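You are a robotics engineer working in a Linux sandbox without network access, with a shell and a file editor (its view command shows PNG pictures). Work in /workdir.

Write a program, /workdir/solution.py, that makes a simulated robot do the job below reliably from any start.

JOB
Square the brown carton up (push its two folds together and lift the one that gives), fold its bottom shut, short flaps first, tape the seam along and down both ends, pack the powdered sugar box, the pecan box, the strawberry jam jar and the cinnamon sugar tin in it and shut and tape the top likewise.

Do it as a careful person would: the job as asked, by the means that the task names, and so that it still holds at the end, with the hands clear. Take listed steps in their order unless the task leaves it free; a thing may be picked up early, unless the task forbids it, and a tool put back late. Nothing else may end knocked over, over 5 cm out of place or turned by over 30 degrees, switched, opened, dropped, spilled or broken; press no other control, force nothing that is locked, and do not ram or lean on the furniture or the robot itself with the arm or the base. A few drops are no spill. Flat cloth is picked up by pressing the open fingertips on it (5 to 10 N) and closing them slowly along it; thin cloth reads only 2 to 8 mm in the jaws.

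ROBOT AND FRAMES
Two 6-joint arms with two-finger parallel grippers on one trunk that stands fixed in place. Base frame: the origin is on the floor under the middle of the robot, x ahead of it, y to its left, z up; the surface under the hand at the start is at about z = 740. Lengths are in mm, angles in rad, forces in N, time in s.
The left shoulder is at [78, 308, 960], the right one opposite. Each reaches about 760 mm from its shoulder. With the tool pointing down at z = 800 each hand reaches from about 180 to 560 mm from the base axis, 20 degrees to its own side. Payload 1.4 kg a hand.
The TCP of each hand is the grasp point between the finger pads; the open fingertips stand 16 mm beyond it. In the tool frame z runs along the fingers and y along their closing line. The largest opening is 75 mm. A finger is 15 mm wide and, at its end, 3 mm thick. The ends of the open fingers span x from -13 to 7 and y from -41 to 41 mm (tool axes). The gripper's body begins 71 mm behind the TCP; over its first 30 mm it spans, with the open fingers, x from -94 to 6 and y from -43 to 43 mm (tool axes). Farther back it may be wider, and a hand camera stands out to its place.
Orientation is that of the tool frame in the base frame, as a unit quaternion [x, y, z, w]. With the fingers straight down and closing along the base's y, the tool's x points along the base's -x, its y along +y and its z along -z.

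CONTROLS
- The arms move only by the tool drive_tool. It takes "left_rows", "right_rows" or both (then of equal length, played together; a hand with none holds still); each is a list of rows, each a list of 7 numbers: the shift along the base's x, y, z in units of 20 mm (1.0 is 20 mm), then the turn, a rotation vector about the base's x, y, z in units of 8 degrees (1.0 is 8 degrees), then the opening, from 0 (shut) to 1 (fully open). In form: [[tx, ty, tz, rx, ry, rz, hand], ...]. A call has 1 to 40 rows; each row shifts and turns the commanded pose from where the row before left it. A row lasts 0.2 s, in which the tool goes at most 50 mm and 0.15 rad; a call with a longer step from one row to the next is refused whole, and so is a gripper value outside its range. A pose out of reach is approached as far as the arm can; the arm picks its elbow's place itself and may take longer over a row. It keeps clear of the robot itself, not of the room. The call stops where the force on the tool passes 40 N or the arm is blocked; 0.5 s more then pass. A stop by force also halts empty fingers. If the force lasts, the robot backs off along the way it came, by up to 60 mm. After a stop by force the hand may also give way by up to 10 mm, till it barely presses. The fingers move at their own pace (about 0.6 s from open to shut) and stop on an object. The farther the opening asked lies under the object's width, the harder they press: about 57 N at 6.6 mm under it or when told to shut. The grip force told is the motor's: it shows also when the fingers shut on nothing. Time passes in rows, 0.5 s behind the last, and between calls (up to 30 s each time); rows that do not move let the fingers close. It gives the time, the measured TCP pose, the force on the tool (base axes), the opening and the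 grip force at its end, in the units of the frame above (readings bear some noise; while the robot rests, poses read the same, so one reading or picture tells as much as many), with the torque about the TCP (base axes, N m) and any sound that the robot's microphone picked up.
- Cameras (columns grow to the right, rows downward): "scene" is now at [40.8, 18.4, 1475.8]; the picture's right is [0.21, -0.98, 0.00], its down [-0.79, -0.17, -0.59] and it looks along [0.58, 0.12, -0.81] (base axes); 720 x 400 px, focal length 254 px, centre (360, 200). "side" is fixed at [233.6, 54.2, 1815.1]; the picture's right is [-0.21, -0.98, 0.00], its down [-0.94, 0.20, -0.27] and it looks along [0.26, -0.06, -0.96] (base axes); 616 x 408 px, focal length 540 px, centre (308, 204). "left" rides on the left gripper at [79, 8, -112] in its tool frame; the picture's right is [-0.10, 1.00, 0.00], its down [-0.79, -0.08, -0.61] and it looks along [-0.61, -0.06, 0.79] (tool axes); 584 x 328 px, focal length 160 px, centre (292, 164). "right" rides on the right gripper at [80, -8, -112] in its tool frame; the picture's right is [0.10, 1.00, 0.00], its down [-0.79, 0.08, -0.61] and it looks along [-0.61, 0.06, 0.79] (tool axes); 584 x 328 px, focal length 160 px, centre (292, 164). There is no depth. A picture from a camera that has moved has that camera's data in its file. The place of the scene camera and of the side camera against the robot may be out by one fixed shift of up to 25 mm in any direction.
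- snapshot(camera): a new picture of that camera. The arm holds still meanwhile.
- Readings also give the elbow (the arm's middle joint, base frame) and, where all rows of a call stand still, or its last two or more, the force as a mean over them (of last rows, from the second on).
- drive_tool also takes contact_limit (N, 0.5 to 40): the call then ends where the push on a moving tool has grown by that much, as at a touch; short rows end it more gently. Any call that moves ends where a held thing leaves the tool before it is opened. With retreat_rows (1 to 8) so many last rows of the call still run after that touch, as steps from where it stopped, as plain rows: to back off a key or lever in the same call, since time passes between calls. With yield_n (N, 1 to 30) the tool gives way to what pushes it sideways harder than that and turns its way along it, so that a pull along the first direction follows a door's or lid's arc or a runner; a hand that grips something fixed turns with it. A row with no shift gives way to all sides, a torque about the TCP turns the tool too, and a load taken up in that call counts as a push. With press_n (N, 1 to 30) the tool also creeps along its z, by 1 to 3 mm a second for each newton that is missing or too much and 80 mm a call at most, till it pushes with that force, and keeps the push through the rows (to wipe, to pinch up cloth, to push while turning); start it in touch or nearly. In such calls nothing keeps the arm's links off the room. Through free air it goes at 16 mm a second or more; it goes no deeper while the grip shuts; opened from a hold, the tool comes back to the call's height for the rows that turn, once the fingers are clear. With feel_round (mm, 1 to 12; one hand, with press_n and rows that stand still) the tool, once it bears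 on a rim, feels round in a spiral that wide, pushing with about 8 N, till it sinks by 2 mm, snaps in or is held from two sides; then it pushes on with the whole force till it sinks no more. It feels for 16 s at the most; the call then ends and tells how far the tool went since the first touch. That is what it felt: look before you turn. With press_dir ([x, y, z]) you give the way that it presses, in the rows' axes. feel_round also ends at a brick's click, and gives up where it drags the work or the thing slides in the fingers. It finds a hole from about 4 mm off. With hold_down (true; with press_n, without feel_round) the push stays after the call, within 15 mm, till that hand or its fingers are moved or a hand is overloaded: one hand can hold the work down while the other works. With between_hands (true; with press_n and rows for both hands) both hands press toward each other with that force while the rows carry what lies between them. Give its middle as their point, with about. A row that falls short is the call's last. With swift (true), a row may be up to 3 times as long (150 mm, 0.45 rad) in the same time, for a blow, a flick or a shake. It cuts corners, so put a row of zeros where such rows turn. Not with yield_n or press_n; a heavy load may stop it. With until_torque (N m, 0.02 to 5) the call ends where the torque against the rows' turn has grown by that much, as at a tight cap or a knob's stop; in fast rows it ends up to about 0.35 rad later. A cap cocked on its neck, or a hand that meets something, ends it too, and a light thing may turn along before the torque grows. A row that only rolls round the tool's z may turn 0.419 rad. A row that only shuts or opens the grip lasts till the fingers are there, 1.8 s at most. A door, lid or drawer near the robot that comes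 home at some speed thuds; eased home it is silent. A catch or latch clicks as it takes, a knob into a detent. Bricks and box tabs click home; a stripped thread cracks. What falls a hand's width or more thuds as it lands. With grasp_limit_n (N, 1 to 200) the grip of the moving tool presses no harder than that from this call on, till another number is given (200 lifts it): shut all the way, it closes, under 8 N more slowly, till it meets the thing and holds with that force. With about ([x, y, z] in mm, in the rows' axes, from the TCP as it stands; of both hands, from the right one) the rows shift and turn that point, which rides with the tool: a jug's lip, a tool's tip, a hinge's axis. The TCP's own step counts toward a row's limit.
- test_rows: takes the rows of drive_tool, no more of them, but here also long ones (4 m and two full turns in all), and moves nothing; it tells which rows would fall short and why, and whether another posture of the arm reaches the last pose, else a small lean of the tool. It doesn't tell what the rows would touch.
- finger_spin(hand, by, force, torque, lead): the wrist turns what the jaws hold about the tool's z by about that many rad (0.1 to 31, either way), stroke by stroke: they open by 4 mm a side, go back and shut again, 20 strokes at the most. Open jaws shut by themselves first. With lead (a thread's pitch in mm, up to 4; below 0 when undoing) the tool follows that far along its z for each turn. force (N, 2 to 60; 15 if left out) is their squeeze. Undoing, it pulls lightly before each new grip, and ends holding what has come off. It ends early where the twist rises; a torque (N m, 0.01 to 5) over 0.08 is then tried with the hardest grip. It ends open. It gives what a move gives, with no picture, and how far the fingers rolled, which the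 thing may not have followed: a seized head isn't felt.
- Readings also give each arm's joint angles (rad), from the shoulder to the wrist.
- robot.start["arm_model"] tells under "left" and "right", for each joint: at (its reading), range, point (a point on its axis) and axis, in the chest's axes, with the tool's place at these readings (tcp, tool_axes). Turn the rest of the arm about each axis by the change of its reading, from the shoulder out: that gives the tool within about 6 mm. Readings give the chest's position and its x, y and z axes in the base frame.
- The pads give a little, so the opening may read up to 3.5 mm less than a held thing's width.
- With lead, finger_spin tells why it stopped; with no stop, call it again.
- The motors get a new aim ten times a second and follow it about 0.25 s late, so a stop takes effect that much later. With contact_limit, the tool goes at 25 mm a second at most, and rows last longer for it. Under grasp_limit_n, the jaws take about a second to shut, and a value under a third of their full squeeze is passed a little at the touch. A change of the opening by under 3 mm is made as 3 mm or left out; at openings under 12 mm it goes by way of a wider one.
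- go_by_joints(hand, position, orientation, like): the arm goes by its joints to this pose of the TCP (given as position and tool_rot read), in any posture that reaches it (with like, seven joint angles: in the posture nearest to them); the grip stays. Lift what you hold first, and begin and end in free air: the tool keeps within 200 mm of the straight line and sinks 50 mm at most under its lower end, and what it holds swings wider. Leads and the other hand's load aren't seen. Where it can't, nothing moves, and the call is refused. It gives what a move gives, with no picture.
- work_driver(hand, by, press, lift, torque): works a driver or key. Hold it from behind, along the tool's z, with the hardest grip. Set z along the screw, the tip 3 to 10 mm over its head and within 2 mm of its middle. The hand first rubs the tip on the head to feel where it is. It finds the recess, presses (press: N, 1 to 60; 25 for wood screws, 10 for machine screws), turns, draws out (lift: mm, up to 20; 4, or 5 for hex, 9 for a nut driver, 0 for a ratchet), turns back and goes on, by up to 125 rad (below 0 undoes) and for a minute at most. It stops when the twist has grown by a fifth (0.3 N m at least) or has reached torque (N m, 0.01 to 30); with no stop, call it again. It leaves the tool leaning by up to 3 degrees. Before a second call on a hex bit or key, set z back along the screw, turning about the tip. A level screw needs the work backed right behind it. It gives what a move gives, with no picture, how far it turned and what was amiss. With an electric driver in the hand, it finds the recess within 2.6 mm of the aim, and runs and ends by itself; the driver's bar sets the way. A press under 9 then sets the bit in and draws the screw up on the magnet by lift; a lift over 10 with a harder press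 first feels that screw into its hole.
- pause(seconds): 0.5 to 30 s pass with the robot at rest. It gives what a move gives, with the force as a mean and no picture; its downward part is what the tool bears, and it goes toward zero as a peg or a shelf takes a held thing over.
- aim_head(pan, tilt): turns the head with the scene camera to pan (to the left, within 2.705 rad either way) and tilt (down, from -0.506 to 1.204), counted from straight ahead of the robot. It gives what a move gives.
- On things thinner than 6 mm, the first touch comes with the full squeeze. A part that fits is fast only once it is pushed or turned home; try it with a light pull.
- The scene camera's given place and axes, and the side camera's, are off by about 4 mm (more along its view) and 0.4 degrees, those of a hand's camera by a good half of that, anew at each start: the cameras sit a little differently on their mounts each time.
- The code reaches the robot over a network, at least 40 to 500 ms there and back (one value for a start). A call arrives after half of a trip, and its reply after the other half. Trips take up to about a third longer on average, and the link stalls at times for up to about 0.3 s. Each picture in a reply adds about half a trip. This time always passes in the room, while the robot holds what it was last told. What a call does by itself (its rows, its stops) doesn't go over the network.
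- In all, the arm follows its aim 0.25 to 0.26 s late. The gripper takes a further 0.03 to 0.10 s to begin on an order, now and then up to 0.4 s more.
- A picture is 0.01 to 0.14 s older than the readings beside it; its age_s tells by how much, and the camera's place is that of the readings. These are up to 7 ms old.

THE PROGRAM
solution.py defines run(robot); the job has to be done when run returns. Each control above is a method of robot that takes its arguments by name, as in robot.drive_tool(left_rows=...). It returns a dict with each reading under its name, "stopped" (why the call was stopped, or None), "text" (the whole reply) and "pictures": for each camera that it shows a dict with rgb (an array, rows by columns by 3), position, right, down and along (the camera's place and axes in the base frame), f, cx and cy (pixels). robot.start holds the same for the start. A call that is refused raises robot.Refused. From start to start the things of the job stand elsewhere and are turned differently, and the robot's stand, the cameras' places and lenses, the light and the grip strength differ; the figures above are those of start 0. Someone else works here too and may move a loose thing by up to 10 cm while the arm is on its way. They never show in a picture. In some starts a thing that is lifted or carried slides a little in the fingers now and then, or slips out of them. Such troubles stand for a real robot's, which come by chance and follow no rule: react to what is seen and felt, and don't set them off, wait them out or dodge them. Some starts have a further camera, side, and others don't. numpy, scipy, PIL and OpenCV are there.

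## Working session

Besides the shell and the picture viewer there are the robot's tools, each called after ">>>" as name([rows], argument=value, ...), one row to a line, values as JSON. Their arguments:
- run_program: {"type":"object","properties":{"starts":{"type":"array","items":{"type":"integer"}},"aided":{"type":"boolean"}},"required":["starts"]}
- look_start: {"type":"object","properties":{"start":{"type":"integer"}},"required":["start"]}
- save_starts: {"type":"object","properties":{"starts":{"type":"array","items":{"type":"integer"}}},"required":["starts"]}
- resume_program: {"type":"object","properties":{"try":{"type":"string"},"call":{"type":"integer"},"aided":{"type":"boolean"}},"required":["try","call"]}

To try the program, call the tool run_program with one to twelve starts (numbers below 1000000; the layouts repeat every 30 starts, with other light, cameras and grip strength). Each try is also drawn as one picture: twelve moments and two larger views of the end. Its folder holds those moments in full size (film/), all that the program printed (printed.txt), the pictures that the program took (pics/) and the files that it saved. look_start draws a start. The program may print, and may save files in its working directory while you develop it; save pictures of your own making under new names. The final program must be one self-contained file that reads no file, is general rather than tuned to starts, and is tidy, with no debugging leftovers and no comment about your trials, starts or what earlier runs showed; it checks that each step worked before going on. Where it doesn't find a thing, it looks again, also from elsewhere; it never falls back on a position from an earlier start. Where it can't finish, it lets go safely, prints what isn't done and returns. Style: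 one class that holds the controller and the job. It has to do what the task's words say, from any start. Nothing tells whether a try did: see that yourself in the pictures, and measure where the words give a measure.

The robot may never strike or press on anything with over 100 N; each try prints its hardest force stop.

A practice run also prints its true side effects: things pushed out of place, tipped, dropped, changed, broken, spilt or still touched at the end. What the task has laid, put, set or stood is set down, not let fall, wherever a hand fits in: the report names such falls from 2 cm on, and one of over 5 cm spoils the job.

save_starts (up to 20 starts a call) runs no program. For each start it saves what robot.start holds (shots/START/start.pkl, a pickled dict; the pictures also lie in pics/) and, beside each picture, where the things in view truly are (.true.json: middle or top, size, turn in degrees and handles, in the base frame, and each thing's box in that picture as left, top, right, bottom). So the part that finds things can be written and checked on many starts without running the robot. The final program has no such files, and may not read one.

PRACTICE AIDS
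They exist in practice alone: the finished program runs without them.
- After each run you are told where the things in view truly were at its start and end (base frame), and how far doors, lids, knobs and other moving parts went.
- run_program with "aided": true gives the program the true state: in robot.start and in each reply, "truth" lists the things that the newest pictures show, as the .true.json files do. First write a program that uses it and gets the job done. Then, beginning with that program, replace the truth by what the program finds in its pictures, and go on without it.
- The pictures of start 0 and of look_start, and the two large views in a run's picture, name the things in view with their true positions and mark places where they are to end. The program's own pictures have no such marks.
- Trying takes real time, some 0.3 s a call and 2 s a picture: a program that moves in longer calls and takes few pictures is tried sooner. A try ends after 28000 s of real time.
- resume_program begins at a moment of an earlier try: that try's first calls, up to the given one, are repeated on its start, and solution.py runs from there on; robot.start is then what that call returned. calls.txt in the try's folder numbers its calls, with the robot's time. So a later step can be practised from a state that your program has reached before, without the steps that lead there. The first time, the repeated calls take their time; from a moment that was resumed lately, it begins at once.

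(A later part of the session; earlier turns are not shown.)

```bash
cd /workdir; cat src/f_tape.py src/g_flip.py
```

```text
    # ------------------------------------------------------------------ taping

    def on_gun(self, up, grip):
        """The right hand round the tape gun's handle, or so far over it."""
        gun, axes = self.gun, rot_z(self.gun.yaw)
        return way(gun.foot + axes @ gun.hold.point + vec(-.08, .08, 1) * up, axes @ gun.hold.rot, grip=grip, force=ZERO)

    def aim_at_gun(self, hold):
        """Sets the hold, turned on the handle as far as the arm needs to reach it; the jaws will turn the gun along."""
        def option(turn):
            self.gun.hold = changed(hold, rot=rot_z(turn) @ hold.rot)
            return self.gun.hold, [self.on_gun(70, OPEN)]

        self.gun.hold = self.choose('right', map(option, (0, -6, -12, -18, -24)), enough=9)[1]

    def take_gun(self, hold, lift):
        gun = self.gun
        self.aim_at_gun(hold)
        self.travel('right', self.on_gun(70, OPEN))
        self.look_at(gun, 'right', 130)
        self.aim_at_gun(hold)
        self.go(12, right=[self.on_gun(70, OPEN), self.on_gun(40, OPEN)])
        if self.look_at(gun, 'right', 40) > 25:
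            raise Trouble('the tape gun has been moved')
        self.go(10, right=[self.on_gun(38, OPEN), self.on_gun(0, OPEN)])
        if gun.home is None:
            gun.home = self.arm['right'].q - self.arm['right'].offset
        self.go(rows=5, right=way(grip=0), squeeze=200)
        if abs(self.width('right') - 22) > 6:
            raise Trouble('the right fingers have missed the tape gun')
        gun.held, gun.hold = 'right', hold
        gun.foot, gun.yaw = self.gun_place(self.aim('right').point, self.aim('right').rot, hold)
        axes = rot_z(gun.yaw)
        self.load('right', [block(gun.foot, axes, *part) for part in GUN_PARTS], (4.5, gun.foot + axes @ vec(20, -5, 25)))
        self.go(12, right=self.on_gun(lift, 0))

    @staticmethod
    def gun_place(point, rot, hold):
        """Where the gun lies (foot, yaw) when the tool has this pose on it."""
        yaw = atan2(*(rot @ hold.rot.T)[1::-1, 0])
        return vec(*(point - rot_z(yaw) @ hold.point)[:2], TABLE), yaw

    def set_gun(self, place, lift):
        """Carries the gun to a place (foot, yaw) at this height, and sets it down."""
        self.gun.foot, self.gun.yaw = place
        if np.linalg.norm(self.aim('right').point - self.on_gun(lift, 0).point) > 190:
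            self.travel('right', self.on_gun(130, 0), 30)
        self.go(12, right=[self.on_gun(lift, 0), self.on_gun(8, 0)])
        self.settle('right')
        self.go(3, right=self.on_gun(-2, 0))
        self.load('right')
        self.gun.held = None
        self.go(rows=3, right=self.on_gun(0, 0))
        self.go(rows=4, right=way(grip=OPEN))
        self.go(15, right=self.on_gun(110, OPEN))

    def move_gun(self, place):
        """Lays the gun elsewhere. For this the hand takes it the other way round, which turns its wrist less."""
        if not self.gun.held:
            self.take_gun(MOVING_HOLD, 30)
        self.set_gun(place, 30)

    def ready_gun(self):
        """Lays the gun clear of the work and turned so that the wrist can take it for taping."""
        x, y = self.gun.foot[:2]
        foot = vec(min(np.clip(x, 470, 530), self.edge + 225), y - np.clip(y + 545, 0, 90), TABLE)
        rest = foot, atan2(foot[1] + 260, foot[0] - 100) + 62
        self.move_gun(rest)
        self.gun.rest = rest
        self.park('right')
        self.look()

    def fetch_gun(self):
        if not self.gun.held:
            self.take_gun(TAPING_HOLD, 130)

    def return_gun(self):
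        if self.gun.held and self.gun.rest:
            self.set_gun(self.gun.rest, 40)

    def put_gun_back(self):
        """Lays the gun where the arm first took it."""
        self.move_gun(self.gun_place(*self.forward('right', self.gun.home + self.arm['right'].offset)[:2], MOVING_HOLD))
        if self.look_at(self.gun, 'right', 100) > 25:
            raise Trouble('the tape gun does not lie in its place')
        self.park(*HANDS)
        self.gun.done = True

    def on_seam(self, x, z, lean, push=0., press=0.):
        """The gun's roller in the seam's plane, z above the shut flaps, the handle leaning to the right."""
        axes, hold = frame(self.along(0, -1, 0), self.along(-sin(lean), 0, -cos(lean))), self.gun.hold
        return way(self.at(x, self.veer + .6 * press, self.carton.hinge + 6 + z), axes @ hold.rot, (ROLLER - hold.point) @ hold.rot, 0,
                   self.along(push, 0, -press))

    def backstop(self, out=0., push=0.):
        """The left fingertips on the left end wall, across from the roller."""
        return way(self.at(-104 - out, 0, self.carton.hinge - 22), self.tool(0, 62, 180), TIP, 0,
                   self.along(push, 0, 0))

    def roll(self, pace, *stops, **others):
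        """Takes the roller through stops in the seam's plane, and then measures where it has got to."""
        self.go(pace, right=[self.on_seam(*stop) for stop in stops], **others)
        self.look('right')
        self.veer = np.clip(self.veer - .7 * (self.where('right') - self.carton.foot) @ self.along(0, 1, 0), -9, 9)

    def bring_gun(self, *stop, **others):
        """Brings the roller to a stop, with a new grip on the gun if it has turned in the fingers."""
        self.veer = 0
        for last in (False, True):
            self.fetch_gun()
            if np.linalg.norm(self.aim('right').point - self.on_seam(*stop).point) > 45:
                self.travel('right', self.on_seam(*stop), 30)
            if self.check_hold() < 14 or last:
                return self.line_up(right=self.on_seam(*stop), **others)
            self.return_gun()

    def roll_seam(self, end, harder=0):
        """Rolls tape from the seam's right end; starts farther out, or presses harder, till it shows there."""
        x, press = 95, 6.5 + harder
        for _ in range(4):
            self.bring_gun(x, 34, 5)
            x = 84 if self.tape_shows('scene', [93])[0] else x
            self.roll(3, (x, 11, 5), (x, 11, 5, 0, press))
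            if self.where('right')[2] < TABLE + self.carton.hinge + 6:
                raise Trouble('the roller has slipped off the carton')
            self.roll(4, (x, 11, 5, -1, press), ((x + end) / 2, 11, 5, -1, press))
            self.go(4, right=self.on_seam(end, 11, 5, -1, press))
            self.go(8, right=[self.on_seam(end, 11, 5), self.on_seam(end, 45, 5), self.on_seam(125, 60, 5)])
            self.look()
            inner, outer = self.tape_shows('scene', (76, 93))
            if inner and outer:
                return
            x, press, end = (x + 5, press, 60) if inner else (x, min(11, press + 2), end)
        raise Trouble('no tape shows on the end of the seam')

    def roll_end(self, harder):
        """Rolls tape down the right end wall while the left hand backs the carton."""
        push = 6 + harder
        self.bring_gun(145, -14, 10, left=self.backstop(40))
        self.roll(5, (122, -14, 10), left=self.backstop(7))
        self.go(3, right=self.on_seam(115, -14, 10), left=self.backstop())
        self.roll(4, (115, -14, 10, -push / 2), (115, -14, 10, -push),
                  left=[self.backstop(0, push / 2), self.backstop(0, push)])
        self.roll(3, (115, -10, 10, -push), (115, -30, 10, -push, 1))
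        self.go(3, right=self.on_seam(115, -46, 10, -push, 1))
        self.go(5, right=[self.on_seam(116, -44, 10), self.on_seam(135, -40, 10)], left=[self.backstop(), self.backstop(15)])
        self.go(12, right=[self.on_seam(135, 30, 7), self.on_seam(100, 40, 5)], left=self.backstop(60))

    def inspect_tape(self):
        """Whether there is tape on the left end, the seam's left and right part, and the right end."""
        options = ((None, [way(self.at(x, 55, self.carton.hinge + z), self.tool(heading, tilt, heading + 180), grip=OPEN)])
                   for z, x, heading, tilt in product((-15, 15), (200, 185), (120, 100, 80), (22, 30, 38)))
        self.park('left')
        self.travel('right', self.choose('right', options, self.room(), 0, 25)[2][0])
        self.look('right')
        seam = self.tape_shows('scene', np.linspace(-93, 93, 12))
        return (self.tape_shows('scene', end=-1).all(), seam[:6].all(), seam[6:].all(),
                self.tape_shows('right', end=1).all())

    def tape_further(self):
        """Tapes what is bare on the right; when all is taped there, first turns the carton half round."""
        end = seam = False
        if not self.gun.held or self.astray(30, 9):
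            self.return_gun()
            self.centre_shut()
            left_end, left, seam, end = self.inspect_tape()
            if left_end and left and seam and end:
                self.sealed, self.folded = self.sealed + 1, []
                return
            if seam and end:
                self.bring_to_spot(1)
                self.centre_shut()
                end, seam = left_end, left
        harder = max(0, self.attempt - 1) % 3 * 1.5
        if not end:
            self.roll_end(harder)
        if not seam:
            self.roll_seam(-15, harder)
        self.return_gun()

    # ------------------------------------------------------------------ turning the carton over

    def on_ends(self, y, z, out=0., squeeze=0.):
        """A corner of a fingertip of each hand on the carton's end walls, so that it can swing between them."""
        rot = frame(self.along(-.46, .66, -.6), self.along(.15, -.67, -.74))
        finger = -np.sign(rot[:, 1] @ self.along(1, 0, 0)) * (OPEN / 2 + 3)
        return dict(
            left=way(self.at(-104 - out, y, z), self.tool(8, 56, 90), (-9, 0, 16), 0, self.along(squeeze, 0, 0)),
            right=way(self.at(104 + out, y, z), rot, (-9, finger, 16), OPEN, self.along(-squeeze, 0, 0)))

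    def between(self, pace, *stages):
        self.go(pace, **{hand: [stage[hand] for stage in stages] for hand in HANDS})

    def on_walls(self, foot, facing, half, out=0., squeeze=0.):
        """A fingertip of each hand on opposite walls; the right one's wall looks toward `facing`."""
        swing, z = .4 * (facing - self.spot.yaw), self.carton.hinge - 20
        left, right = (foot + rot_z(facing) @ p for p in (vec(-half - out, -42, z), vec(half + out, 0, z - 8)))
        line, heading = unit(right - left) * squeeze, self.spot.yaw + swing
        return dict(left=way(left, tool(heading, 53 + z / 7.5, heading + 180), TIP, 0, line),
                    right=way(right, tool(heading + 135, 33, heading - 45), TIP, 0, -line))

    def bring_to_spot(self, quarters):
        """Slides the shut carton onto the work spot between two fingertips, with a quarter turn or none."""
        carton, spot = self.carton, self.spot
        facing = spot.yaw - 90 * quarters + wrap(carton.yaw - spot.yaw, 90)
        half = 104 if abs(wrap(facing - carton.yaw, 180)) < 45 else 74
        self.line_up(**self.on_walls(carton.foot, facing, half, 30))
        carton = self.carton
        facing += wrap(carton.yaw - facing, 90)
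        self.between(5, self.on_walls(carton.foot, facing, half))
        self.go(rows=4, **self.on_walls(carton.foot, facing, half, squeeze=4))
        self.between(7, *(self.on_walls(carton.foot + (spot.foot - carton.foot) * u, facing + (spot.yaw - facing) * u,
                                        half, squeeze=4) for u in np.linspace(0, 1, 2 + 6 * quarters)[1:]))
        self.carton = changed(carton, foot=spot.foot, yaw=carton.yaw + spot.yaw - facing)
        self.let_go(left=rot_z(spot.yaw) @ vec(-40, 0, 10), right=rot_z(spot.yaw) @ vec(35, -35, 50))
        self.look()

    def centre_shut(self):
        """Brings the shut carton back to the work spot, lengthwise, if it has strayed."""
        for _ in range(4):
            self.carton.yaw = self.spot.yaw + wrap(self.carton.yaw - self.spot.yaw, 180)
            if not self.astray(20, 6):
                return
            self.bring_to_spot(int(abs(self.carton.yaw - self.spot.yaw) > 45))
        raise Trouble('the carton does not come to the work spot')

    def take_ends(self, y, z):
        for hand, w in self.on_ends(y - 15, z + 45, 45).items():
            self.travel(hand, w)
        self.between(15, self.on_ends(y, z, 25))
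        self.line_up(**self.on_ends(y, z, 25))
        self.between(5, self.on_ends(y, z))
        self.go(rows=6, **self.on_ends(y, z, squeeze=4.5))

    def leave_ends(self, y, z):
        self.go(rows=4, **self.on_ends(y, z))
        self.between(8, self.on_ends(y, z, 22), self.on_ends(-40, max(130, z), 35))
        self.park(*HANDS)

    def centre_open(self):
        """Slides the open carton back to the work spot if it has strayed."""
        for _ in range(2):
            if self.astray(20, 6):
                self.take_ends(0, self.carton.hinge - 30)
                self.carton = changed(self.carton, foot=self.spot.foot, yaw=self.spot.yaw)
                self.between(4, self.on_ends(0, self.carton.hinge - 30, squeeze=4.5))
                self.leave_ends(0, self.carton.hinge - 30)
                self.look()

    def turn_over(self):
        """Lifts the carton below its middle, so that it swings over, and rolls it down on its edge."""
        if not self.carton.hinge:
            return self.stand_up()
        self.centre_shut()
        self.take_ends(-22, 84)
        self.between(6, self.on_ends(-70, 158, squeeze=4.5))
        for stop in ((-66, 135), (-40, 130), (-10, 119), (22, 98)):
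            self.between(4, self.on_ends(*stop, squeeze=4.5))
        self.carton = changed(self.carton, hinge=HINGE_UPRIGHT, flaps=STRAIGHT, under=SHUT, taped=False)
        self.leave_ends(22, 98)
        self.look(anyhow=True)
```

```bash
cd /workdir; cat src/h_pack.py src/z_main.py; cat dev/aid.py; cat tools/mk2.sh tools/lg.sh
```

```text
    # ------------------------------------------------------------------ packing

    @staticmethod
    def on_thing(thing, rot, up=0.):
        """The open fingertips round the top of a thing, or so far over it."""
        beyond = rot[:, 2] * (14, 14, 0) * bool(thing.disc)
        return way(thing.foot + beyond + UP * (thing.size[2] - 11 + up), rot, TIP, min(OPEN, thing.size[0] + 22), ZERO)

    def choose_take(self, thing, blocks):
        """The right hand on a thing, tilted as it has to be inside the carton."""
        inward = atan2(*(self.arm['right'].base - thing.foot)[1::-1])
        cameras = [inward + by for by in (80, -80, 100, -100, 50, -50)] if thing.disc else [thing.yaw + 90, thing.yaw - 90]
        options = ((None, [self.on_thing(thing, tool(camera, 14, camera), up) for up in (0, 60)]) for camera in cameras)
        return self.choose('right', options, blocks, bare=0, enough=10)

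    def relay_places(self, thing, blocks):
        """The thing as it would stand at free places on the table or the tray, with the right hand's rate there."""
        tray, places = self.thing_block(self.tray), []
        others = [part for part in blocks[1:] if not np.allclose(part[0], tray[0])]
        grid = product(np.arange(self.edge + 40, 480, 14), range(-130, 101, 14))
        for x, y in sorted(grid, key=lambda place: math.dist(place, (375, -20))):
            inside = np.abs((vec(x, y, 0) - tray[0]) @ tray[1])[:2].max() < 100
            for yaw in (0,) if thing.disc else range(0, 180, 20):
                there = changed(thing, foot=vec(x, y, TABLE + 4 * inside), yaw=yaw)
                rim = there.foot + UP * 3 + thing.size * np.array([(a, b, 0) for a in (-.5, 0, .5) for b in (-.5, 0, .5)]) @ rot_z(yaw).T
                free = 90 - np.abs((rim - tray[0]) @ tray[1]).max() if inside else self.gaps(rim, [tray]).min() - 10
                if min(free, self.gaps(rim, others).min() - 12, rim[:, 0].min() - self.edge - 15) > 0:
                    places.append((self.choose_take(there, blocks)[0], there))
            if sum(worth >= 10 for worth, _ in places) > 40:
                break
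        return sorted(places, key=lambda place: -min(10, place[0]))[:60]

    def choose_relay(self, thing, blocks):
        """The left hand's grasp of a thing, as upright as can be, and where it sets it for the right one."""
        outward = atan2(*(thing.foot - self.arm['left'].base)[1::-1])
        cameras = [outward + by for by in (180, 150, -150, 120, -120)] if thing.disc else [thing.yaw + 90, thing.yaw - 90]
        places, best = self.relay_places(thing, blocks), (-1e9, None, None)
        for tilt, square in ((0, 1), (12, 1), (22, 1), (12, 0), (30, 1), (38, 1), (22, 0), (46, 1), (54, 1), (30, 0)):
            for camera in cameras:
                rot = tool(camera + 180 * (cos(camera - outward) < 0) if square else outward, tilt, camera)
                grasp = self.rate('left', [self.on_thing(thing, rot, up) for up in (0, 60)], blocks, 0, best[0])
                for (taken, there), half in product(places, range(0, 360, 40 if thing.disc else 180)):
                    if min(grasp, taken) > best[0] and best[0] < 10:
                        there = changed(there, yaw=there.yaw + half)
                        ways = [self.on_thing(there, self.set_down(rot, there.yaw - thing.yaw), up) for up in (0, 60)]
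                        worth = min(grasp, taken, self.rate('left', ways, blocks, 0, best[0]))
                        best = max(best, (worth, rot, there), key=lambda option: option[0])
        return best

    @staticmethod
    def set_down(rot, turn):
        """A grasp's axes, turned, and tipped so that the thing, which the jaws have aligned, stands level."""
        return rot_z(turn) @ turned(np.cross(rot[:, 1], unit(rot[:, 1] * (1, 1, 0))) * 58) @ rot

    def choose_thing(self, things):
        """The first thing that can well be taken, the hand and its axes for it, and where the left one sets it."""
        best = (-1e9,)
        for thing in things:
            blocks = self.room(but=thing)
            worth, _, ways = self.choose_take(thing, blocks)
            options = [(worth + 3, thing, 'right', ways[0].rot, None)]
            if worth < 5:
                worth, rot, there = self.choose_relay(thing, blocks)
                options.append((worth, thing, 'left', rot, there))
            best = max(best, *options, key=lambda option: option[0])
            if best[0] >= 8:
                break
        return best[1:]

    def pick(self, thing, hand, rot):
        """Comes down over a thing, looking twice, grips it lightly and lifts it."""
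        low = self.on_thing(thing, rot)
        self.travel(hand, moved(low, UP * 60))
        for up, reach, slack in ((60, 130, 35), (22, 50, 14)):
            self.go(8, **{hand: moved(low, UP * up)})
            yaw = thing.yaw
            if self.look_at(thing, hand, reach) > slack:
                raise Trouble(f'the {thing.name} has been moved')
            low = self.on_thing(thing, rot_z(thing.yaw - yaw) @ low.rot)
        self.go(6, **{hand: [moved(low, UP * 20), low]})
        self.settle(hand)
        self.go(rows=7, squeeze=20, **{hand: way(grip=0)})
        if abs(self.width(hand) + 1.5 - thing.size[0]) > 6:
            raise Trouble(f'the fingers have missed the {thing.name}')
        thing.held, thing.grasp = hand, low.rot
        self.load(hand, [self.thing_block(thing)], (1.2, thing.foot))
        self.go(10, **{hand: moved(low, UP * 60, grip=0)})

    def relay(self, thing):
        """Sets a thing down on the table or the tray."""
        hand, low = thing.held, self.on_thing(thing.relay, self.set_down(thing.grasp, thing.relay.yaw - thing.yaw))
        self.travel(hand, moved(low, UP * 50, grip=0), 25)
        self.go(8, **{hand: moved(low, UP * 14, grip=0)})
        self.settle(hand)
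        self.go(3, **{hand: [moved(low, -3 * UP, grip=0), way(force=-2 * UP)]})
        self.load(hand)
        thing.held, thing.foot, thing.yaw = None, thing.relay.foot, thing.relay.yaw
        self.go(rows=4, **{hand: way(grip=low.grip, force=ZERO)})
        self.go(12, **{hand: moved(low, UP * 60)})
        self.park(hand)

    def in_carton(self, thing, high, share, grip=0.):
        """The right fingertips over a thing's place in the carton, gone this share of the way to its row.

        Only the gripper's body enters the carton: its camera and its wrist stay above the flaps.
        """
        x, y, lean, tilt = (40, -25, -4, 12) if thing.disc else (47, 36, 15, 16)
        camera = 90 - 90 * thing.end
        rot = rot_x(lean * share + np.interp(high, (140, 235), (0, 12))) @ tool(camera, tilt, camera)
        return way(self.at(x * thing.end, y * share, high), rot_z(self.carton.yaw) @ rot, TIP, grip)

    def stow(self, thing):
        """Stands what the right hand holds in its corner of the carton."""
        self.travel('right', self.in_carton(thing, 235, 0), 25)
        self.go(8, right=self.in_carton(thing, 190, 0))
        self.line_up(right=self.in_carton(thing, 190, 0))
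        low, loose = 48 if thing.disc else 43, thing.size[0] + 11
        self.go(7, right=[self.in_carton(thing, *stop) for stop in ((180, 0), (115, 0), (85, 1))])
        self.go(4, right=self.in_carton(thing, low + 12, 1))
        self.go(4, right=self.in_carton(thing, low, 1))
        if self.where('right')[2] > TABLE + low + 15:
            raise Trouble(f'the {thing.name} does not come down in the carton')
        self.load('right')
        thing.held, thing.done, thing.foot = None, True, self.where('right') * (1, 1, 0) + UP * (TABLE + 7)
        self.go(rows=4, right=self.in_carton(thing, low, .9, loose))
        self.go(7, right=[self.in_carton(thing, *stop, loose) for stop in ((70, .85), (110, 0), (215, 0))])
        self.find(self.picture('right'), thing, thing.foot, 40)

    def pack(self):
        """Takes a thing one stage on: into the carton, or first within the right hand's reach."""
        thing = next((thing for thing in self.things if thing.held), None)
        if not thing:
            self.centre_open()
            self.park(*HANDS)
            things = next(filter(None, map(self.find_things, self.glances())), None)
            self.face_work()
            if not things:
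                raise Trouble('a thing to be packed does not show')
            thing, hand, rot, there = self.choose_thing(things)
            thing.relay = there or changed(thing)
            self.pick(thing, hand, rot)
        if thing.held == 'left':
            self.relay(thing)
        else:
            self.stow(thing)

    # ------------------------------------------------------------------ the job

    def choose_spot(self):
        """The work spot: in reach of both hands, with room for the carton to turn beside the tray."""
        for y in range(-225, -266, -10):
            foot = vec(435 + (y + 225) / 4, y, TABLE)
            if self.gaps(foot[None], [self.thing_block(self.tray)])[0] > 145:
                break
        self.spot = Record(foot=foot, yaw=atan2(y - 300, foot[0] - 60) - 6.5)

    def withdraw(self, hand):
        """Draws a hand back out of the work; it keeps what it carries, but lets go of anything else."""
        arm, rot = self.arm[hand], self.pose(hand)[1]
        if arm.cargo and self.width(hand) < 12:
            self.load(hand)
            for thing in (*self.things, self.gun):
                if thing.held == hand:
                    thing.held, thing.foot = None, vec(*self.pose(hand)[0][:2], TABLE)
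        if np.linalg.norm(self.aim(hand).point - self.aside(hand).point) > 30:
            if not arm.cargo and self.width(hand) > arm.grip + .8:
                self.go(rows=4, **{hand: way(self.where(hand), rot, arm.at, min(OPEN, self.width(hand) + 20), ZERO)})
            self.let_go(**{hand: UP * 70 if arm.cargo else UP * 10 - rot[:, 2] * 100})

    def back_off(self):
        """Takes both hands aside after trouble; what lies where is then in doubt."""
        self.lost += 1
        for move, *hand in ((self.withdraw, 'right'), (self.withdraw, 'left'), (self.park, 'left'),
                            (self.return_gun,), (self.park, 'right'), (self.park, *HANDS)):
            try:
                move(*hand)
            except Trouble as trouble:
                print('While backing off:', trouble)

    def goals(self):
        """The job in its order: what is to be done, whether it is, the step toward it, and how often to take it."""
        def closing(end, name):
            return [(f'fold the short {name} flaps', lambda: self.sealed > end or not self.open_shorts(),
                     self.fold_next_short, 8),
                    (f'fold the long {name} flaps', lambda: self.sealed > end or self.carton.taped, self.shut_flaps, 5),
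                    (f'tape the {name}', lambda: self.sealed > end, self.tape_further, 10)]

        return [('find the things', lambda: self.spot, self.survey, 1),
                ('find the carton again', lambda: not self.lost, self.find_again, 40),
                ('lay the tape gun ready', lambda: self.gun.rest, self.ready_gun, 8),
                ('square the carton up', lambda: self.carton.hinge or self.carton.shear > 76, self.square_up, 8),
                ('stand the carton up', lambda: self.sealed or self.carton.hinge, self.stand_up, 4),
                *closing(0, 'bottom'),
                ('turn the carton over', lambda: self.carton.hinge == HINGE_UPRIGHT, self.turn_over, 5),
                ('pack the things', lambda: all(thing.done for thing in self.things), self.pack, 24),
                *closing(1, 'top'),
                ('put the tape gun back', lambda: self.gun.done, self.put_gun_back, 4)]

    def take_step(self, name, step):
        try:
            step()
        except (Trouble, self.robot.Refused) as trouble:
            print(f'Trouble with "{name}": {trouble}')
            if self.spot:
                self.back_off()

    def give_up(self, undone):
        """Sets down what the hands hold, and tells what is left to do."""
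        for thing in self.things:
            if thing.held:
                self.take_step(f'set the {thing.name} down', lambda: self.relay(thing))
        if self.gun.home is not None:
            self.take_step('put the tape gun back', lambda: (self.return_gun(), self.put_gun_back()))
        print('Not done:', '; '.join(undone))

    def work(self):
        """Takes the step toward the first goal that is not met, again and again."""
        goals = self.goals()
        attempts = [0] * len(goals)
        while (k := next((k for k, goal in enumerate(goals) if not goal[1]()), None)) is not None:
            name, _, step, most = goals[k]
            if attempts[k] == most:
                return self.give_up([name] + [goal[0] for goal in goals[k + 1:] if not self.spot or not goal[1]()])
            self.attempt = attempts[k]
            attempts[k] += 1
            self.take_step(name, step)
        print('The carton is packed, and taped at both ends.')


def run(robot):
    Packer(robot).work()


# ======================= practice harness (never part of the final program)
import pickle, glob, sys, time, os, json
np.set_printoptions(precision=0, suppress=True, linewidth=200)
CFG = dict(stop=None, pics=True, vision=False)
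NAMES = {'powdered sugar box': 'sugar', 'pecan box': 'pecan', 'strawberry jam jar': 'jar', 'cinnamon sugar tin': 'tin'}
def true_carton(T, th0=2.):
    """R, O (front wall centre), theta, flap angles by true name"""
    th = th0
    for k, f in (('left wall', lambda v: v), ('right wall', lambda v: v), ('back wall', lambda v: 180 - v)):
        if k in T: th = f(T[k]['now']); break
    u = vec(cos(th), 0, sin(th)); n = vec(-sin(th), 0, cos(th))
    W = {'front': vec(0, 0, 0), 'left': vec(-100, 0, 1.9) + 70 * u + 1.9 * n, 'right': vec(100, 0, 1.9) + 70 * u - 1.9 * n, 'back': vec(0, 0, 3.8) + 140 * u}
    M = []; Q = []
    if 'carton' in T and T['carton']['size'][2] < 10: M.append(vec(0, 0, 0)); Q.append(T['carton']['centre'])
    for w, c in W.items():
        if w + ' wall' in T: M.append(c); Q.append(T[w + ' wall']['centre'])
        for e, s in (('bottom', -1), ('top', 1)):
            t = T.get(f'{w} {e} flap')
            if t: M.append(c + vec(0, s * (55.6 if w in ('front', 'back') else 51.8), 0)); Q.append(t['pivot'])
    if len(M) < 3: return None
    M = np.array(M); Q = np.array(Q, float)
    if np.linalg.svd(M - M.mean(0))[1][1] < 20: return None
    R = Rotation.align_vectors(Q - Q.mean(0), M - M.mean(0))[0].as_matrix(); O = Q.mean(0) - R @ M.mean(0)
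    return dict(R=R, O=O, th=th, c=O + R @ (vec(0, 0, 1.9) + 70 * u), W={w: O + R @ c for w, c in W.items()}, fl={k[:-5]: t['now'] for k, t in T.items() if 'flap' in k})
def as_record(t, old=None):
    R, th = t['R'], t['th']
    if abs(R[2, 1]) > .7:
        X = R[:, 0] * np.sign(R[:, 0] @ rot_z(old.yaw if old is not None else -80)[:, 0]); yaw = atan2(X[1], X[0]); C = rot_z(yaw); end = 'top' if R[2, 1] > 0 else 'bottom'
        loc = {w: C.T @ (p - t['c']) for w, p in t['W'].items()}
        who = dict(left=min(loc, key=lambda w: loc[w][0]), right=max(loc, key=lambda w: loc[w][0]), near=min(loc, key=lambda w: loc[w][1]), far=max(loc, key=lambda w: loc[w][1]))
        d = loc[who['far']] - loc[who['near']]
        fl = {k: t['fl'].get(f'{w} {end}', old.flaps[k] if old is not None and old.hinge else 0) for k, w in who.items()}
        return Record(foot=vec(*t['c'][:2], TABLE), yaw=yaw, shear=atan2(d[1], d[0]), hinge=HINGE_INVERTED if t['c'][2] > 835 else HINGE_UPRIGHT, flaps=fl)
    X = R[:, 0] * np.sign(-R[1, 0]); low = min(('front', 'back'), key=lambda w: t['W'][w][2])
    return Record(foot=vec(*t['W'][low][:2], TABLE), yaw=atan2(X[1], X[0]), shear=th, hinge=0, flaps={})
class Dev(Packer):
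    def __init__(s, robot):
        super().__init__(robot); s.n = 0; s.th = 2.; s.t0 = time.time(); s.current = ''; s.tried = {}; s.c0 = time.process_time()
        if robot.start['t'] > 0:
            for f in sorted(glob.glob('/workdir/runs/*/marks.json'), reverse=True):
                hit = [m for m in json.load(open(f)) if -.01 < robot.start['t'] - m[0] < 31 and np.abs(vec(*m[1], *m[2]) - vec(*robot.start['left_position'], *robot.start['right_position'])).max() < 3]
                if hit: s.__dict__.update(pickle.load(open(f[:-10] + f'state{hit[-1][3]}.pkl', 'rb'))); break
            else: raise SystemExit(f'no state {robot.start["t"]} {robot.start["left_position"]} {robot.start["right_position"]}')
        s.logf = open('log.txt', 'w'); s.marks = []; s.shots = []; s.truths = robot.start.get('truth') or []; s.out = []
        if CFG.get('fresh', True): s.tried = {}
    def log(s, *a): print(*a, file=s.logf, flush=True)
    def truth(s): return {t['name'].replace('brown carton ', '').replace('brown ', ''): t for t in s.truths}
    def state(s):
        t = true_carton(s.truth(), s.th)
        if not t: return ''
        s.th = t['th']; r = as_record(t); R = t['R']; tilt = max(min(abs(R[2, i]), np.sqrt(max(0, 1 - R[2, i] ** 2))) for i in range(3))
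        fl = ' '.join(f"{k[0]}{k.split()[1][0].upper()}={v:.0f}" for k, v in sorted(t['fl'].items(), key=lambda x: x[0].split()[::-1]) if abs(v) > 2.5 and not (abs(v - 90) < 1.5 and (s.sealed and 'bottom' in k or s.carton and s.carton.taped)))
        return f"| c {t['c'][0]:.0f},{t['c'][1]:.0f},{t['c'][2] - 740:.0f} yaw {r.yaw:.0f} th {r.shear:.0f} " + (f"up {np.round(R[2] * 100).astype(int).tolist()} ".replace(' ', '') + ' ' if tilt > .03 else '') + fl
    def felt(s, h):
        a = s.arm[h]; q = s.joints(h); qc = s.solve(h, *a.command)[0] + a.offset; f, sag = s.lag(h, q, np.radians(a.push) * STIFFNESS)
        tau = STIFFNESS * np.radians(qc - q - a.trim - a.slack * f - sag)
        if a.weight: tau = tau - s.torques(h, q, UP * a.weight[0], a.weight[1])
        J = np.array([s.torques(h, q, e, a.at) for e in LEVEL]); W = 1 / (STIFFNESS * np.radians(f))
        return np.linalg.lstsq((J * W).T, tau * W, rcond=None)[0]
    def true_roller(s):
        g = s.truth().get('red tape gun'); t = true_carton(s.truth(), s.th)
        if not (g and s.gun.held and t): return ''
        G = s.gun_in_hand(s.gun.hold)[1]; u = unit(vec(*g['handles'][0]) - g['centre']); u0 = unit(vec(-94, -17, 0))
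        G = Rotation.align_vectors([u, G[:, 2]], [u0, UP], [10, 1])[0].as_matrix(); c = as_record(t, s.carton)
        return 'R' + I(rot_z(c.yaw).T @ (g['centre'] + G @ (ROLLER - vec(0, 0, 29)) - c.foot) - UP * (c.hinge + 6)) + ' '
    def rel(s, h): return I(rot_z(s.carton.yaw).T @ (s.where(h) - s.carton.foot) - UP * (s.carton.hinge + 6) * (s.gun.held == h)) if s.carton else I(s.where(h))
    def call(s, control, **kw):
        r = super().call(control, **kw); s.n += 1
        if r.get('truth') is not None: s.truths = r['truth']
        f = sys._getframe(1)
        while f.f_code.co_name in ('play', 'go', 'step', 'call', 'picture', 'between', 'roll', 'look', '<listcomp>'): f = f.f_back
        who = f.f_code.co_name + (':' + f.f_back.f_code.co_name if f.f_code.co_name in ('travel', 'settle', 'park', 'line_up', 'let_go') else f':{f.f_lineno - f.f_code.co_firstlineno}')
        if control == 'snapshot':
            s.shots.append(dict(n=s.n, cam=kw['camera'], who=who, step=s.current, truth=s.truth(), pic={k: v for k, v in r['pictures'][kw['camera']].items() if k != 'rgb'}, head=s.reply.get('head pan, tilt'),
                                state=pickle.dumps({k: getattr(s, k) for k in ('arm', 'carton', 'gun', 'things', 'tray', 'scene_error', 'doubt', 'sealed', 'edge', 'spot')}), reply={k: v for k, v in s.reply.items() if k not in ('pictures', 'truth', 'text', 'arm_model')}))
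        if control == 'drive_tool':
            C = rot_z(s.carton.yaw) if s.carton else LEVEL; o = ''
            for h in HANDS:
                if h + '_rows' in kw and not who.startswith('travel') or r['stopped']: o += f"{h[0]}{s.rel(h)} e{I(C.T @ (s.where(h) - s.aim(h).point))} F{I(C.T @ s.felt(h))} w{s.width(h):.0f} "
            if o: o += s.true_roller()
            for k, v in NAMES.items():
                t = s.truth().get(k)
                if t and k == getattr(s, 'packing', '') and 'pack' in s.current: o += f"{v}{I(C.T @ (vec(*t['centre']) - s.carton.foot))} h{t['foot_top_z'][0] - 740:.0f},{t['foot_top_z'][1] - t['foot_top_z'][0]:.0f} "
            extra = [l[:170] for l in r['text'].split('\n') if not l.startswith(('t:', 'left_', 'right_', 'chest', 'head', 'left joints', 'right joints', 'stop'))] + ([r['stopped'][:110]] if r['stopped'] else [])
            if not who.startswith(('settle', 'line_up', 'travel')) or extra or who.startswith('travel') and CFG.get('travels'): s.log(f"#{s.n} {who} {o}{s.state()}", *[' >>' + e for e in extra if e])
        return r
    def measure(s, *a, **k):
        v, s.fits = super().measure(*a, **k); return v, s.fits
    def look(s, *hands, **k):
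        before = {h: s.where(h) for h in hands}; out = super().look(*hands, **k); s.nl = 0; c = s.carton; t = true_carton(s.truth(), s.th); C = rot_z(c.yaw)
        o = f'  #{s.n} look ' + ' '.join(f'{n[0]}{100 * f.share:.0f}' for n, f in s.fits.items()) + ' ' + ''.join(f'{h[0]}{s.rel(h)}d{I(C.T @ (s.where(h) - before[h]))} ' for h in hands) + s.true_roller()
        if t:
            r = as_record(t, c); o += f'err{I([*(C.T @ (c.foot - r.foot))[:2], wrap(c.yaw - r.yaw, 180), c.shear - r.shear])} ' + ('WRONG SHAPE ' if r.hinge != c.hinge else '')
            if c.hinge and r.hinge: o += ' '.join(f'{n[0]}={c.flaps[n]:.0f}/{r.flaps[n]:.0f}' for n in SIDES if abs(c.flaps[n] - r.flaps[n]) > 7 or n in k.get('flaps', ()))
        else: o += f'c{I([*c.foot[:2], c.yaw, c.shear, c.hinge])} {I(c.flaps.values())}'
        s.log(o); return out
    def find(s, view, thing, middle, reach):
        ok = super().find(view, thing, middle, reach); t = s.truth().get(thing.name.replace('tape', 'red tape'))
        if view.name != 'scene' or not ok or t and np.linalg.norm(thing.foot[:2] - t['centre'][:2]) > 25:
            s.log(f'  #{s.n} find {view.name[0]} {thing.name[:5]} {s.seen.score:.2f}', I([*(thing.foot[:2] - t['centre'][:2]), wrap(thing.yaw - t['yaw'], thing.period or .01), s.seen.values[3]]) if ok and t else '')
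        return ok
    def check_hold(s):
        a = super().check_hold(); s.log(f'  #{s.n} hold', I(s.gun.hold.point - TAPING_HOLD.point), I(turn_of(s.gun.hold.rot @ TAPING_HOLD.rot.T))); return a
    def tape_shows(s, *a, **k):
        t = super().tape_shows(*a, **k); s.log('   tape', a[0], k, ''.join('.#'[int(x)] for x in t)); return t
    def mark(s):
        st = {k: v for k, v in s.__dict__.items() if k not in ('robot', 'reply', 'logf', 'marks', 'shots', 'truths', 'shapes', 't0', 'c0', 'out', 'views', 'fits', 'seen')}
        pickle.dump(st, open(f'state{s.n}.pkl', 'wb')); r = s.reply
        s.marks.append([r['t'], list(r['left_position']), list(r['right_position']), s.n]); json.dump(s.marks, open('marks.json', 'w'))
    def choose(s, hand, options, *a, **k):
        b = super().choose(hand, options, *a, **k); f = sys._getframe(1)
        if not any(k in g.f_code.co_name for g in (f, f.f_back) for k in ('rate_', 'better_', 'relay_', 'choose_thing')) and b[0] < 9: s.log(f'   {f.f_code.co_name} {b[0]:.0f} {b[1]}')
        return b
    def choose_thing(s, things):
        b = super().choose_thing(things); s.packing = b[0].name; s.log('   chosen', b[0].name, I(b[0].foot), b[1], b[3] and I(b[3].foot), 'of', len(things)); return b
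    def back_off(s):
        s.log('!! TROUBLE', sys.exc_info()[1]); s.troubles = getattr(s, 'troubles', 0) + 1; s.out[-1] += '!'; super().back_off()
    def take_step(s, name, step):
        if CFG['stop'] and CFG['stop'] in name or getattr(s, 'troubles', 0) > CFG.get('bad', 7): raise StopIteration
        s.current = name; s.log(f'== {name} {s.attempt} (call {s.n})'); w = name.split(); s.out.append(f"{w[0][:2]}{w[2][:2] if len(w) > 2 else ''}@{s.n}")
        super().take_step(name, step); s.mark()
    def work(s):
        s.troubles = 0
        try: super().work()
        except StopIteration: pass
        finally: pickle.dump(s.shots, open('shots.pkl', 'wb')); print(*s.out, f'end@{s.n} real {time.time() - s.t0:.0f}s cpu {time.process_time() - s.c0:.0f}', s.state())
def I(v): return '(' + ','.join(str(int(round(x))) for x in v) + ')'
def run(robot): Dev(robot).work()
#!/bin/bash
# mk2.sh [python statement for CFG] [extra files]
cd /workdir; cfg="$1"; shift; cat src/*.py dev/aid.py "$@" > solution.py; echo "CFG.update($cfg)" >> solution.py; python3 -m pyflakes solution.py 2>/dev/null | grep -v "imported but\|redefinition"; python3 -c "import ast;ast.parse(open('solution.py').read())"
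#!/bin/bash
# lg.sh run start from to : log lines of calls from..to without travels
awk -v a=${3:-0} -v b=${4:-99999} '/^#/{n=substr($1,2)+0} n>=a&&n<=b' /workdir/runs/$1_start$2/log.txt | grep -v "travel:[a-z_]* |[^>]*$" | cut -c1-${5:-190}
```

```bash
cd /workdir; tools/lg.sh 094 69 160 230 200
```

```text
#160 bend_over:6 r(-10,-2,101) e(-4,0,1) F(-1,0,-11) w11 | c 448,-274,53 yaw -114 th 135 
#161 bend_over:8 r(64,-6,141) e(-7,-4,-1) F(0,0,-2) w11 | c 435,-306,72 yaw -115 th 101 
#162 let_go:bend_over r(76,-9,188) e(-3,-2,-3) F(1,0,0) w11 | c 425,-325,73 yaw -116 th 83 
  #165 look s62 err(-1,-1,1,0) 
== stand the carton up 0 (call 165)
  #172 look s61 l67 l(-91,-147,154)d(3,7,-3) err(-1,-1,1,1) 
#174 stand_up:10 l(-20,-113,144) e(0,0,-2) F(0,0,0) w60 | c 425,-325,73 yaw -116 th 83 
#175 pinch_flap:1 l(-17,-111,155) e(3,2,8) F(-3,-4,0) w3 | c 425,-327,78 yaw -116 th 84 up[-5,-1,100] 
#176 stand_up:18 l(-124,-8,251) e(-2,-3,-14) F(-1,-2,3) w3 | c 416,-256,134 yaw -64 th 83 up[-4,-100,2] 
#177 stand_up:19 l(-122,-5,242) e(1,0,-3) F(-1,-1,1) w3 | c 416,-259,127 yaw -64 th 79 
  #178 look s64 err(0,1,1,-1) 
#179 stand_up:28 l(-16,78,243) e(-1,-3,-2) F(-2,0,2) w3 | c 420,-263,128 yaw -64 th 78 
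  #180 look s63 err(-1,1,1,-1) 
#182 pull_square:9 r(69,-40,274) e(-1,-2,-6) F(-1,-1,2) w0 | c 426,-272,128 yaw -64 th 86 
#183 pull_square:9 r(68,-41,274) e(-2,-3,-6) F(0,-1,2) w0 | c 426,-272,128 yaw -64 th 86 
  #185 look s63 err(0,1,1,-1) 
#187 pull_square:9 r(69,-41,274) e(-1,-3,-6) F(-1,-1,1) w0 | c 427,-271,129 yaw -64 th 86 
  #189 look s63 err(0,1,1,-1) 
#190 stand_up:35 l(-32,75,245) e(-1,-1,0) F(-2,0,1) w50 | c 428,-270,126 yaw -64 th 85 
#191 stand_up:36 l(-81,73,306) e(0,-4,1) F(-1,0,1) w50 | c 428,-270,126 yaw -64 th 85 
  #193 look s64 err(-1,1,1,-1) 
== fold the short bottom flaps 0 (call 193)
  #198 look s61 r65 r(-114,-33,275)d(5,-2,1) err(-1,1,0,-1) 
#200 fold_short:4 r(-122,-34,242) e(-4,-4,4) F(1,0,1) w75 | c 428,-269,126 yaw -64 th 85 
#201 fold_short:6 r(-94,-35,236) e(-6,-5,4) F(2,1,-5) w74 | c 429,-269,126 yaw -64 th 85 lB=20
#202 fold_short:6 r(-57,-37,198) e(-1,-7,-11) F(3,0,-1) w75 | c 430,-269,126 yaw -64 th 87 lB=72
#203 fold_short:6 r(-58,-37,172) e(-12,-7,-5) F(2,0,-2) w75 | c 429,-271,126 yaw -64 th 87 lB=105
#204 fold_short:11 r(-76,-35,124) e(3,-5,-3) F(-1,1,-1) w26 | c 433,-270,126 yaw -63 th 87 lB=158
#205 fold_short:12 r(-53,-33,151) e(-2,-3,-6) F(0,0,1) w54 | c 431,-264,130 yaw -65 th 87 up[-4,-100,0] lB=127
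#206 fold_short:13 r(-68,-33,270) e(-2,-3,-4) F(1,-1,4) w54 | c 432,-265,126 yaw -65 th 87 lB=98
  #208 look s62 r61 r(-65,-41,271)d(0,-2,1) err(-2,1,1,-1) l=94/98
== fold the short bottom flaps 1 (call 208)
  #215 look s65 r55 r(119,-28,274)d(1,1,2) err(-3,0,1,-1) 
#217 fold_short:4 r(117,-32,244) e(-1,-2,6) F(1,0,-1) w75 | c 432,-265,126 yaw -65 th 87 lB=98
#218 fold_short:6 r(90,-32,239) e(2,-2,7) F(-1,0,-6) w74 | c 431,-265,126 yaw -65 th 87 lB=94 rB=21
#219 fold_short:6 r(45,-34,192) e(-11,-4,-17) F(-1,0,-3) w75 | c 427,-261,126 yaw -65 th 88 lB=85 rB=81
#220 fold_short:6 r(48,-35,169) e(2,-5,-8) F(-1,0,-1) w75 | c 425,-260,126 yaw -66 th 88 lB=85 rB=107
#221 fold_short:11 r(73,-35,124) e(-7,-5,-3) F(1,0,-1) w26 | c 420,-261,128 yaw -61 th 87 lB=85 rB=159
#222 fold_short:12 r(48,-32,149) e(-2,-2,-7) F(0,0,4) w53 | c 427,-266,147 yaw -61 th 87 lB=85 rB=135
#223 fold_short:13 r(63,-34,268) e(-4,-4,-6) F(1,0,0) w53 | c 432,-287,237 yaw -59 th 88 up[57,-82,0] lB=85 rB=136
!! TROUBLE the carton does not show as it should
#226 let_go:withdraw r(5,-36,353) e(-1,8,-7) F(0,0,1) w52 | c 408,-235,324 yaw -61 th 90 up[59,-81,4] lB=85 rB=136
```

```bash
cd /workdir; tools/lg.sh 094 62 588 700 200
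```

```text
#588 stow:8 r(42,-20,53) e(2,5,5) F(0,0,-1) w54 tin(25,-27,47) h24,45 | c 427,-228,58 yaw -63 th 93 
#589 stow:13 r(41,-19,52) e(1,4,4) F(0,0,-1) w66 tin(23,-28,27) h6,42 | c 423,-229,58 yaw -61 th 93 
#590 stow:14 r(39,1,217) e(-1,1,2) F(1,0,-1) w66 tin(23,-27,27) h7,41 | c 423,-229,58 yaw -61 th 93 
  #591 find r cinna 0.77 (12,-11,0,0)
== fold the short top flaps 0 (call 591)
  #595 look s62 r60 r(116,-30,203)d(-2,0,0) err(10,8,0,0) 
#596 fold_short:4 r(118,-31,171) e(0,-1,3) F(1,1,-2) w75 | c 423,-229,57 yaw -61 th 93 
#597 fold_short:6 r(88,-31,166) e(0,-1,3) F(-1,1,-6) w75 | c 422,-229,58 yaw -62 th 93 lT=22
#598 fold_short:6 r(51,-32,131) e(-6,-2,-8) F(-2,0,-5) w75 | c 422,-229,58 yaw -62 th 93 lT=70
#599 fold_short:6 r(49,-33,107) e(4,-3,-1) F(-1,0,-4) w75 | c 422,-228,58 yaw -62 th 93 lT=98
#600 fold_short:11 r(71,-32,68) e(-1,-2,7) F(0,0,-5) w33 | c 423,-230,58 yaw -61 th 93 lT=146
#601 fold_short:12 r(48,-32,84) e(-3,-1,-3) F(0,0,1) w54 | c 423,-230,58 yaw -61 th 93 lT=121
#602 fold_short:13 r(66,-31,206) e(-1,-1,2) F(1,1,-2) w54 | c 422,-230,58 yaw -61 th 93 lT=77
  #604 look s60 r63 r(67,-31,206)d(2,-1,0) err(10,7,0,0) r=82/77
== fold the short top flaps 1 (call 604)
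  #609 look s57 r60 r(-119,-34,203)d(0,-4,1) err(10,7,0,-1) 
#611 fold_short:4 r(-121,-31,172) e(-2,-1,4) F(0,1,-1) w75 | c 422,-230,57 yaw -61 th 93 lT=77
#612 fold_short:6 r(-93,-32,166) e(-5,-2,4) F(2,1,-5) w74 | c 422,-230,57 yaw -61 th 93 lT=77 rT=21
#613 fold_short:6 r(-55,-32,133) e(2,-2,-6) F(3,0,-3) w75 | c 422,-230,58 yaw -61 th 93 lT=77 rT=69
#614 fold_short:6 r(-54,-30,108) e(-9,0,0) F(2,0,-5) w75 | c 422,-231,58 yaw -61 th 93 lT=77 rT=100
#615 fold_short:11 r(-71,-31,66) e(2,-1,5) F(0,0,-5) w33 | c 421,-231,57 yaw -62 th 93 lT=77 rT=148
#616 fold_short:12 r(-48,-30,90) e(2,0,3) F(0,0,-3) w54 | c 422,-231,58 yaw -62 th 93 lT=77 rT=116
#617 fold_short:13 r(-67,-30,206) e(0,0,2) F(0,0,1) w54 | c 422,-231,58 yaw -62 th 93 lT=77 rT=78
  #619 look s63 r60 r(-68,-30,207)d(0,-2,1) err(10,7,0,0) l=72/78
== fold the long top flaps 0 (call 619)
  #624 look s64 l76 l(-150,73,167)d(-1,0,3) err(10,7,0,-1) 
#626 roll_long:5 l(-89,75,164) e(-1,2,1) F(3,0,-1) w44 | c 421,-231,58 yaw -62 th 93 lT=77 rT=78
#627 pinch_flap:1 l(-89,74,164) e(-1,1,1) F(2,0,0) w3 | c 423,-230,58 yaw -62 th 93 lT=77 rT=78
#628 roll_long:7 l(-75,-1,203) e(13,-25,76) F(-1,4,-9) w9 r(-72,-38,212) e(-3,-8,7) F(-1,3,-3) w54 | c 441,-263,105 yaw -59 th 98 up[-25,86,45] bT=18 lT=79 rT=80  >>stopped in row 27 (left hand): the 
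!! TROUBLE stopped in row 27 (left hand): the arm was blocked (hand on the other arm); the commanded pose is now the measured one
#629 let_go:withdraw r(11,-35,291) e(27,37,-6) F(0,-1,2) w54 | c 454,-258,112 yaw -61 th 102 up[-24,73,64] bT=18 lT=80 rT=81
#630 withdraw:10 l(-72,-8,203) e(0,2,-3) F(0,0,0) w23 | c 486,-257,58 yaw -59 th 90 bT=6 lT=77 rT=77
#631 let_go:withdraw l(-167,-6,104) e(2,6,-85) F(-6,-2,0) w23 | c 486,-257,58 yaw -59 th 90 bT=6 lT=77 rT=77  >>the left forearm leant on something, up to 5 N
== find the carton again 0 (call 633)
  #634 look s56 err(12,8,0,0) l=69/77 n=0/-0 f=7/6
  #635 find r tape  0.61 (2,-12,0,2)
== fold the long top flaps 1 (call 635)
#638 take_ends:3 l(-131,4,70) e(-2,4,-9) F(1,0,-1) w0 r(113,-10,57) e(-9,-5,-21) F(-1,-2,1) w75 | c 486,-257,58 yaw -59 th 90 bT=6 lT=77 rT=77
  #645 look s54 l62 r62 l(-127,5,79)d(0,4,-1) r(110,-14,60)d(4,1,-4) err(11,8,0,0) l=69/77
#647 take_ends:5 l(-109,4,66) e(-5,4,-13) F(0,-1,1) w0 r(105,-3,70) e(2,-3,-9) F(0,0,2) w75 | c 486,-257,58 yaw -58 th 90 bT=6 lT=77 rT=77
#648 take_ends:6 l(-108,4,68) e(-4,4,-11) F(3,-1,2) w0 r(102,-2,72) e(-2,-2,-7) F(-4,0,2) w75 | c 486,-257,58 yaw -58 th 90 bT=6 lT=77 rT=77
#649 centre_open:6 l(-105,8,72) e(-1,8,-7) F(3,-1,1) w0 r(106,1,71) e(2,1,-8) F(-5,-1,1) w75 | c 434,-226,58 yaw -68 th 90 bT=6 lT=77 rT=77
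#650 leave_ends:1 l(-108,7,70) e(-4,7,-9) F(-1,-1,1) w0 r(112,1,74) e(8,1,-5) F(-1,-1,1) w75 | c 434,-226,58 yaw -68 th 90 bT=6 lT=77 rT=77
#651 leave_ends:2 l(-140,-33,122) e(-1,7,-8) F(0,-1,-1) w0 r(141,-38,127) e(2,2,-3) F(0,-1,1) w75 | c 434,-226,58 yaw -68 th 90 bT=6 lT=77 rT=77
  #654 look s61 err(9,8,0,-1) l=66/77
#657 take_ends:3 l(-130,2,70) e(-1,2,-9) F(-1,0,-1) w0 r(130,2,77) e(1,2,-2) F(0,-1,0) w75 | c 434,-226,58 yaw -68 th 90 bT=6 lT=77 rT=77
  #663 look s57 l64 r62 l(-130,2,78)d(-1,4,0) r(132,-1,77)d(3,0,-2) err(9,9,0,0) 
#665 take_ends:5 l(-108,5,69) e(-4,5,-10) F(-5,-2,4) w0 r(106,2,77) e(2,2,-2) F(-1,-1,0) w75 | c 434,-226,58 yaw -68 th 90 bT=6 lT=77 rT=77
#666 take_ends:6 l(-106,4,71) e(-2,4,-8) F(-1,-2,4) w0 r(102,2,77) e(-2,2,-2) F(-4,-1,0) w75 | c 434,-226,58 yaw -68 th 90 bT=6 lT=77 rT=77
#667 centre_open:6 l(-105,10,75) e(-1,10,-4) F(5,-1,-1) w0 r(104,2,77) e(1,2,-2) F(-5,-1,0) w75 | c 433,-226,58 yaw -68 th 90 bT=6 lT=77 rT=77
#668 leave_ends:1 l(-108,10,70) e(-4,10,-9) F(1,-1,-1) w0 r(109,2,76) e(5,2,-3) F(-1,-1,0) w75 | c 433,-226,58 yaw -68 th 90 bT=6 lT=77 rT=77
#669 leave_ends:2 l(-140,-33,122) e(-1,7,-8) F(-1,-1,-1) w0 r(140,-37,127) e(1,3,-3) F(0,-1,1) w75 | c 433,-226,58 yaw -68 th 90 bT=6 lT=77 rT=77
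  #672 look s61 err(9,9,0,-1) l=69/77
  #679 look s62 l72 l(-152,65,156)d(-2,0,2) err(9,8,0,-1) 
#680 roll_long:5 l(-90,71,155) e(-1,4,-7) F(4,0,0) w44 | c 433,-226,58 yaw -68 th 90 bT=6 lT=77 rT=77
#681 pinch_flap:1 l(-89,69,154) e(-1,2,-9) F(3,0,0) w3 | c 435,-225,58 yaw -70 th 90 bT=6 lT=77 rT=77
#682 roll_long:7 l(-70,-2,186) e(18,-26,59) F(-5,3,-11) w3 r(151,-181,248) e(0,2,-2) F(0,-1,2) w75 | c 498,-239,103 yaw -71 th 90 up[-15,38,91] bT=13 lT=77 rT=77  >>stopped in row 27 (left hand): the 
!! TROUBLE stopped in row 27 (left hand): the arm was blocked; the commanded pose is now the measured one
#683 withdraw:10 l(-69,-2,185) e(0,0,-1) F(0,0,0) w23 | c 495,-247,87 yaw -73 th 90 up[0,29,96] bT=6 lT=76 rT=77
#684 let_go:withdraw l(-170,-7,106) e(-2,-1,-75) F(-2,-1,1) w23 | c 476,-250,74 yaw -77 th 90 bT=6 lT=76 rT=76
== find the carton again 1 (call 685)
!! TROUBLE the carton does not show as it should
== find the carton again 2 (call 686)
  #688 look s43 err(25,22,-2,2) WRONG SHAPE 
  #689 find r tape  0.51 (4,-7,2,2)
== fold the long top flaps 2 (call 690)
#693 take_ends:3 l(-131,-1,73) e(-2,-1,-6) F(-6,-3,4) w0 r(129,-1,79) e(0,-1,0) F(0,0,0) w75 | c 476,-250,74 yaw -77 th 90 bT=6 lT=76 rT=76
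!! TROUBLE the carton does not show as it should
```

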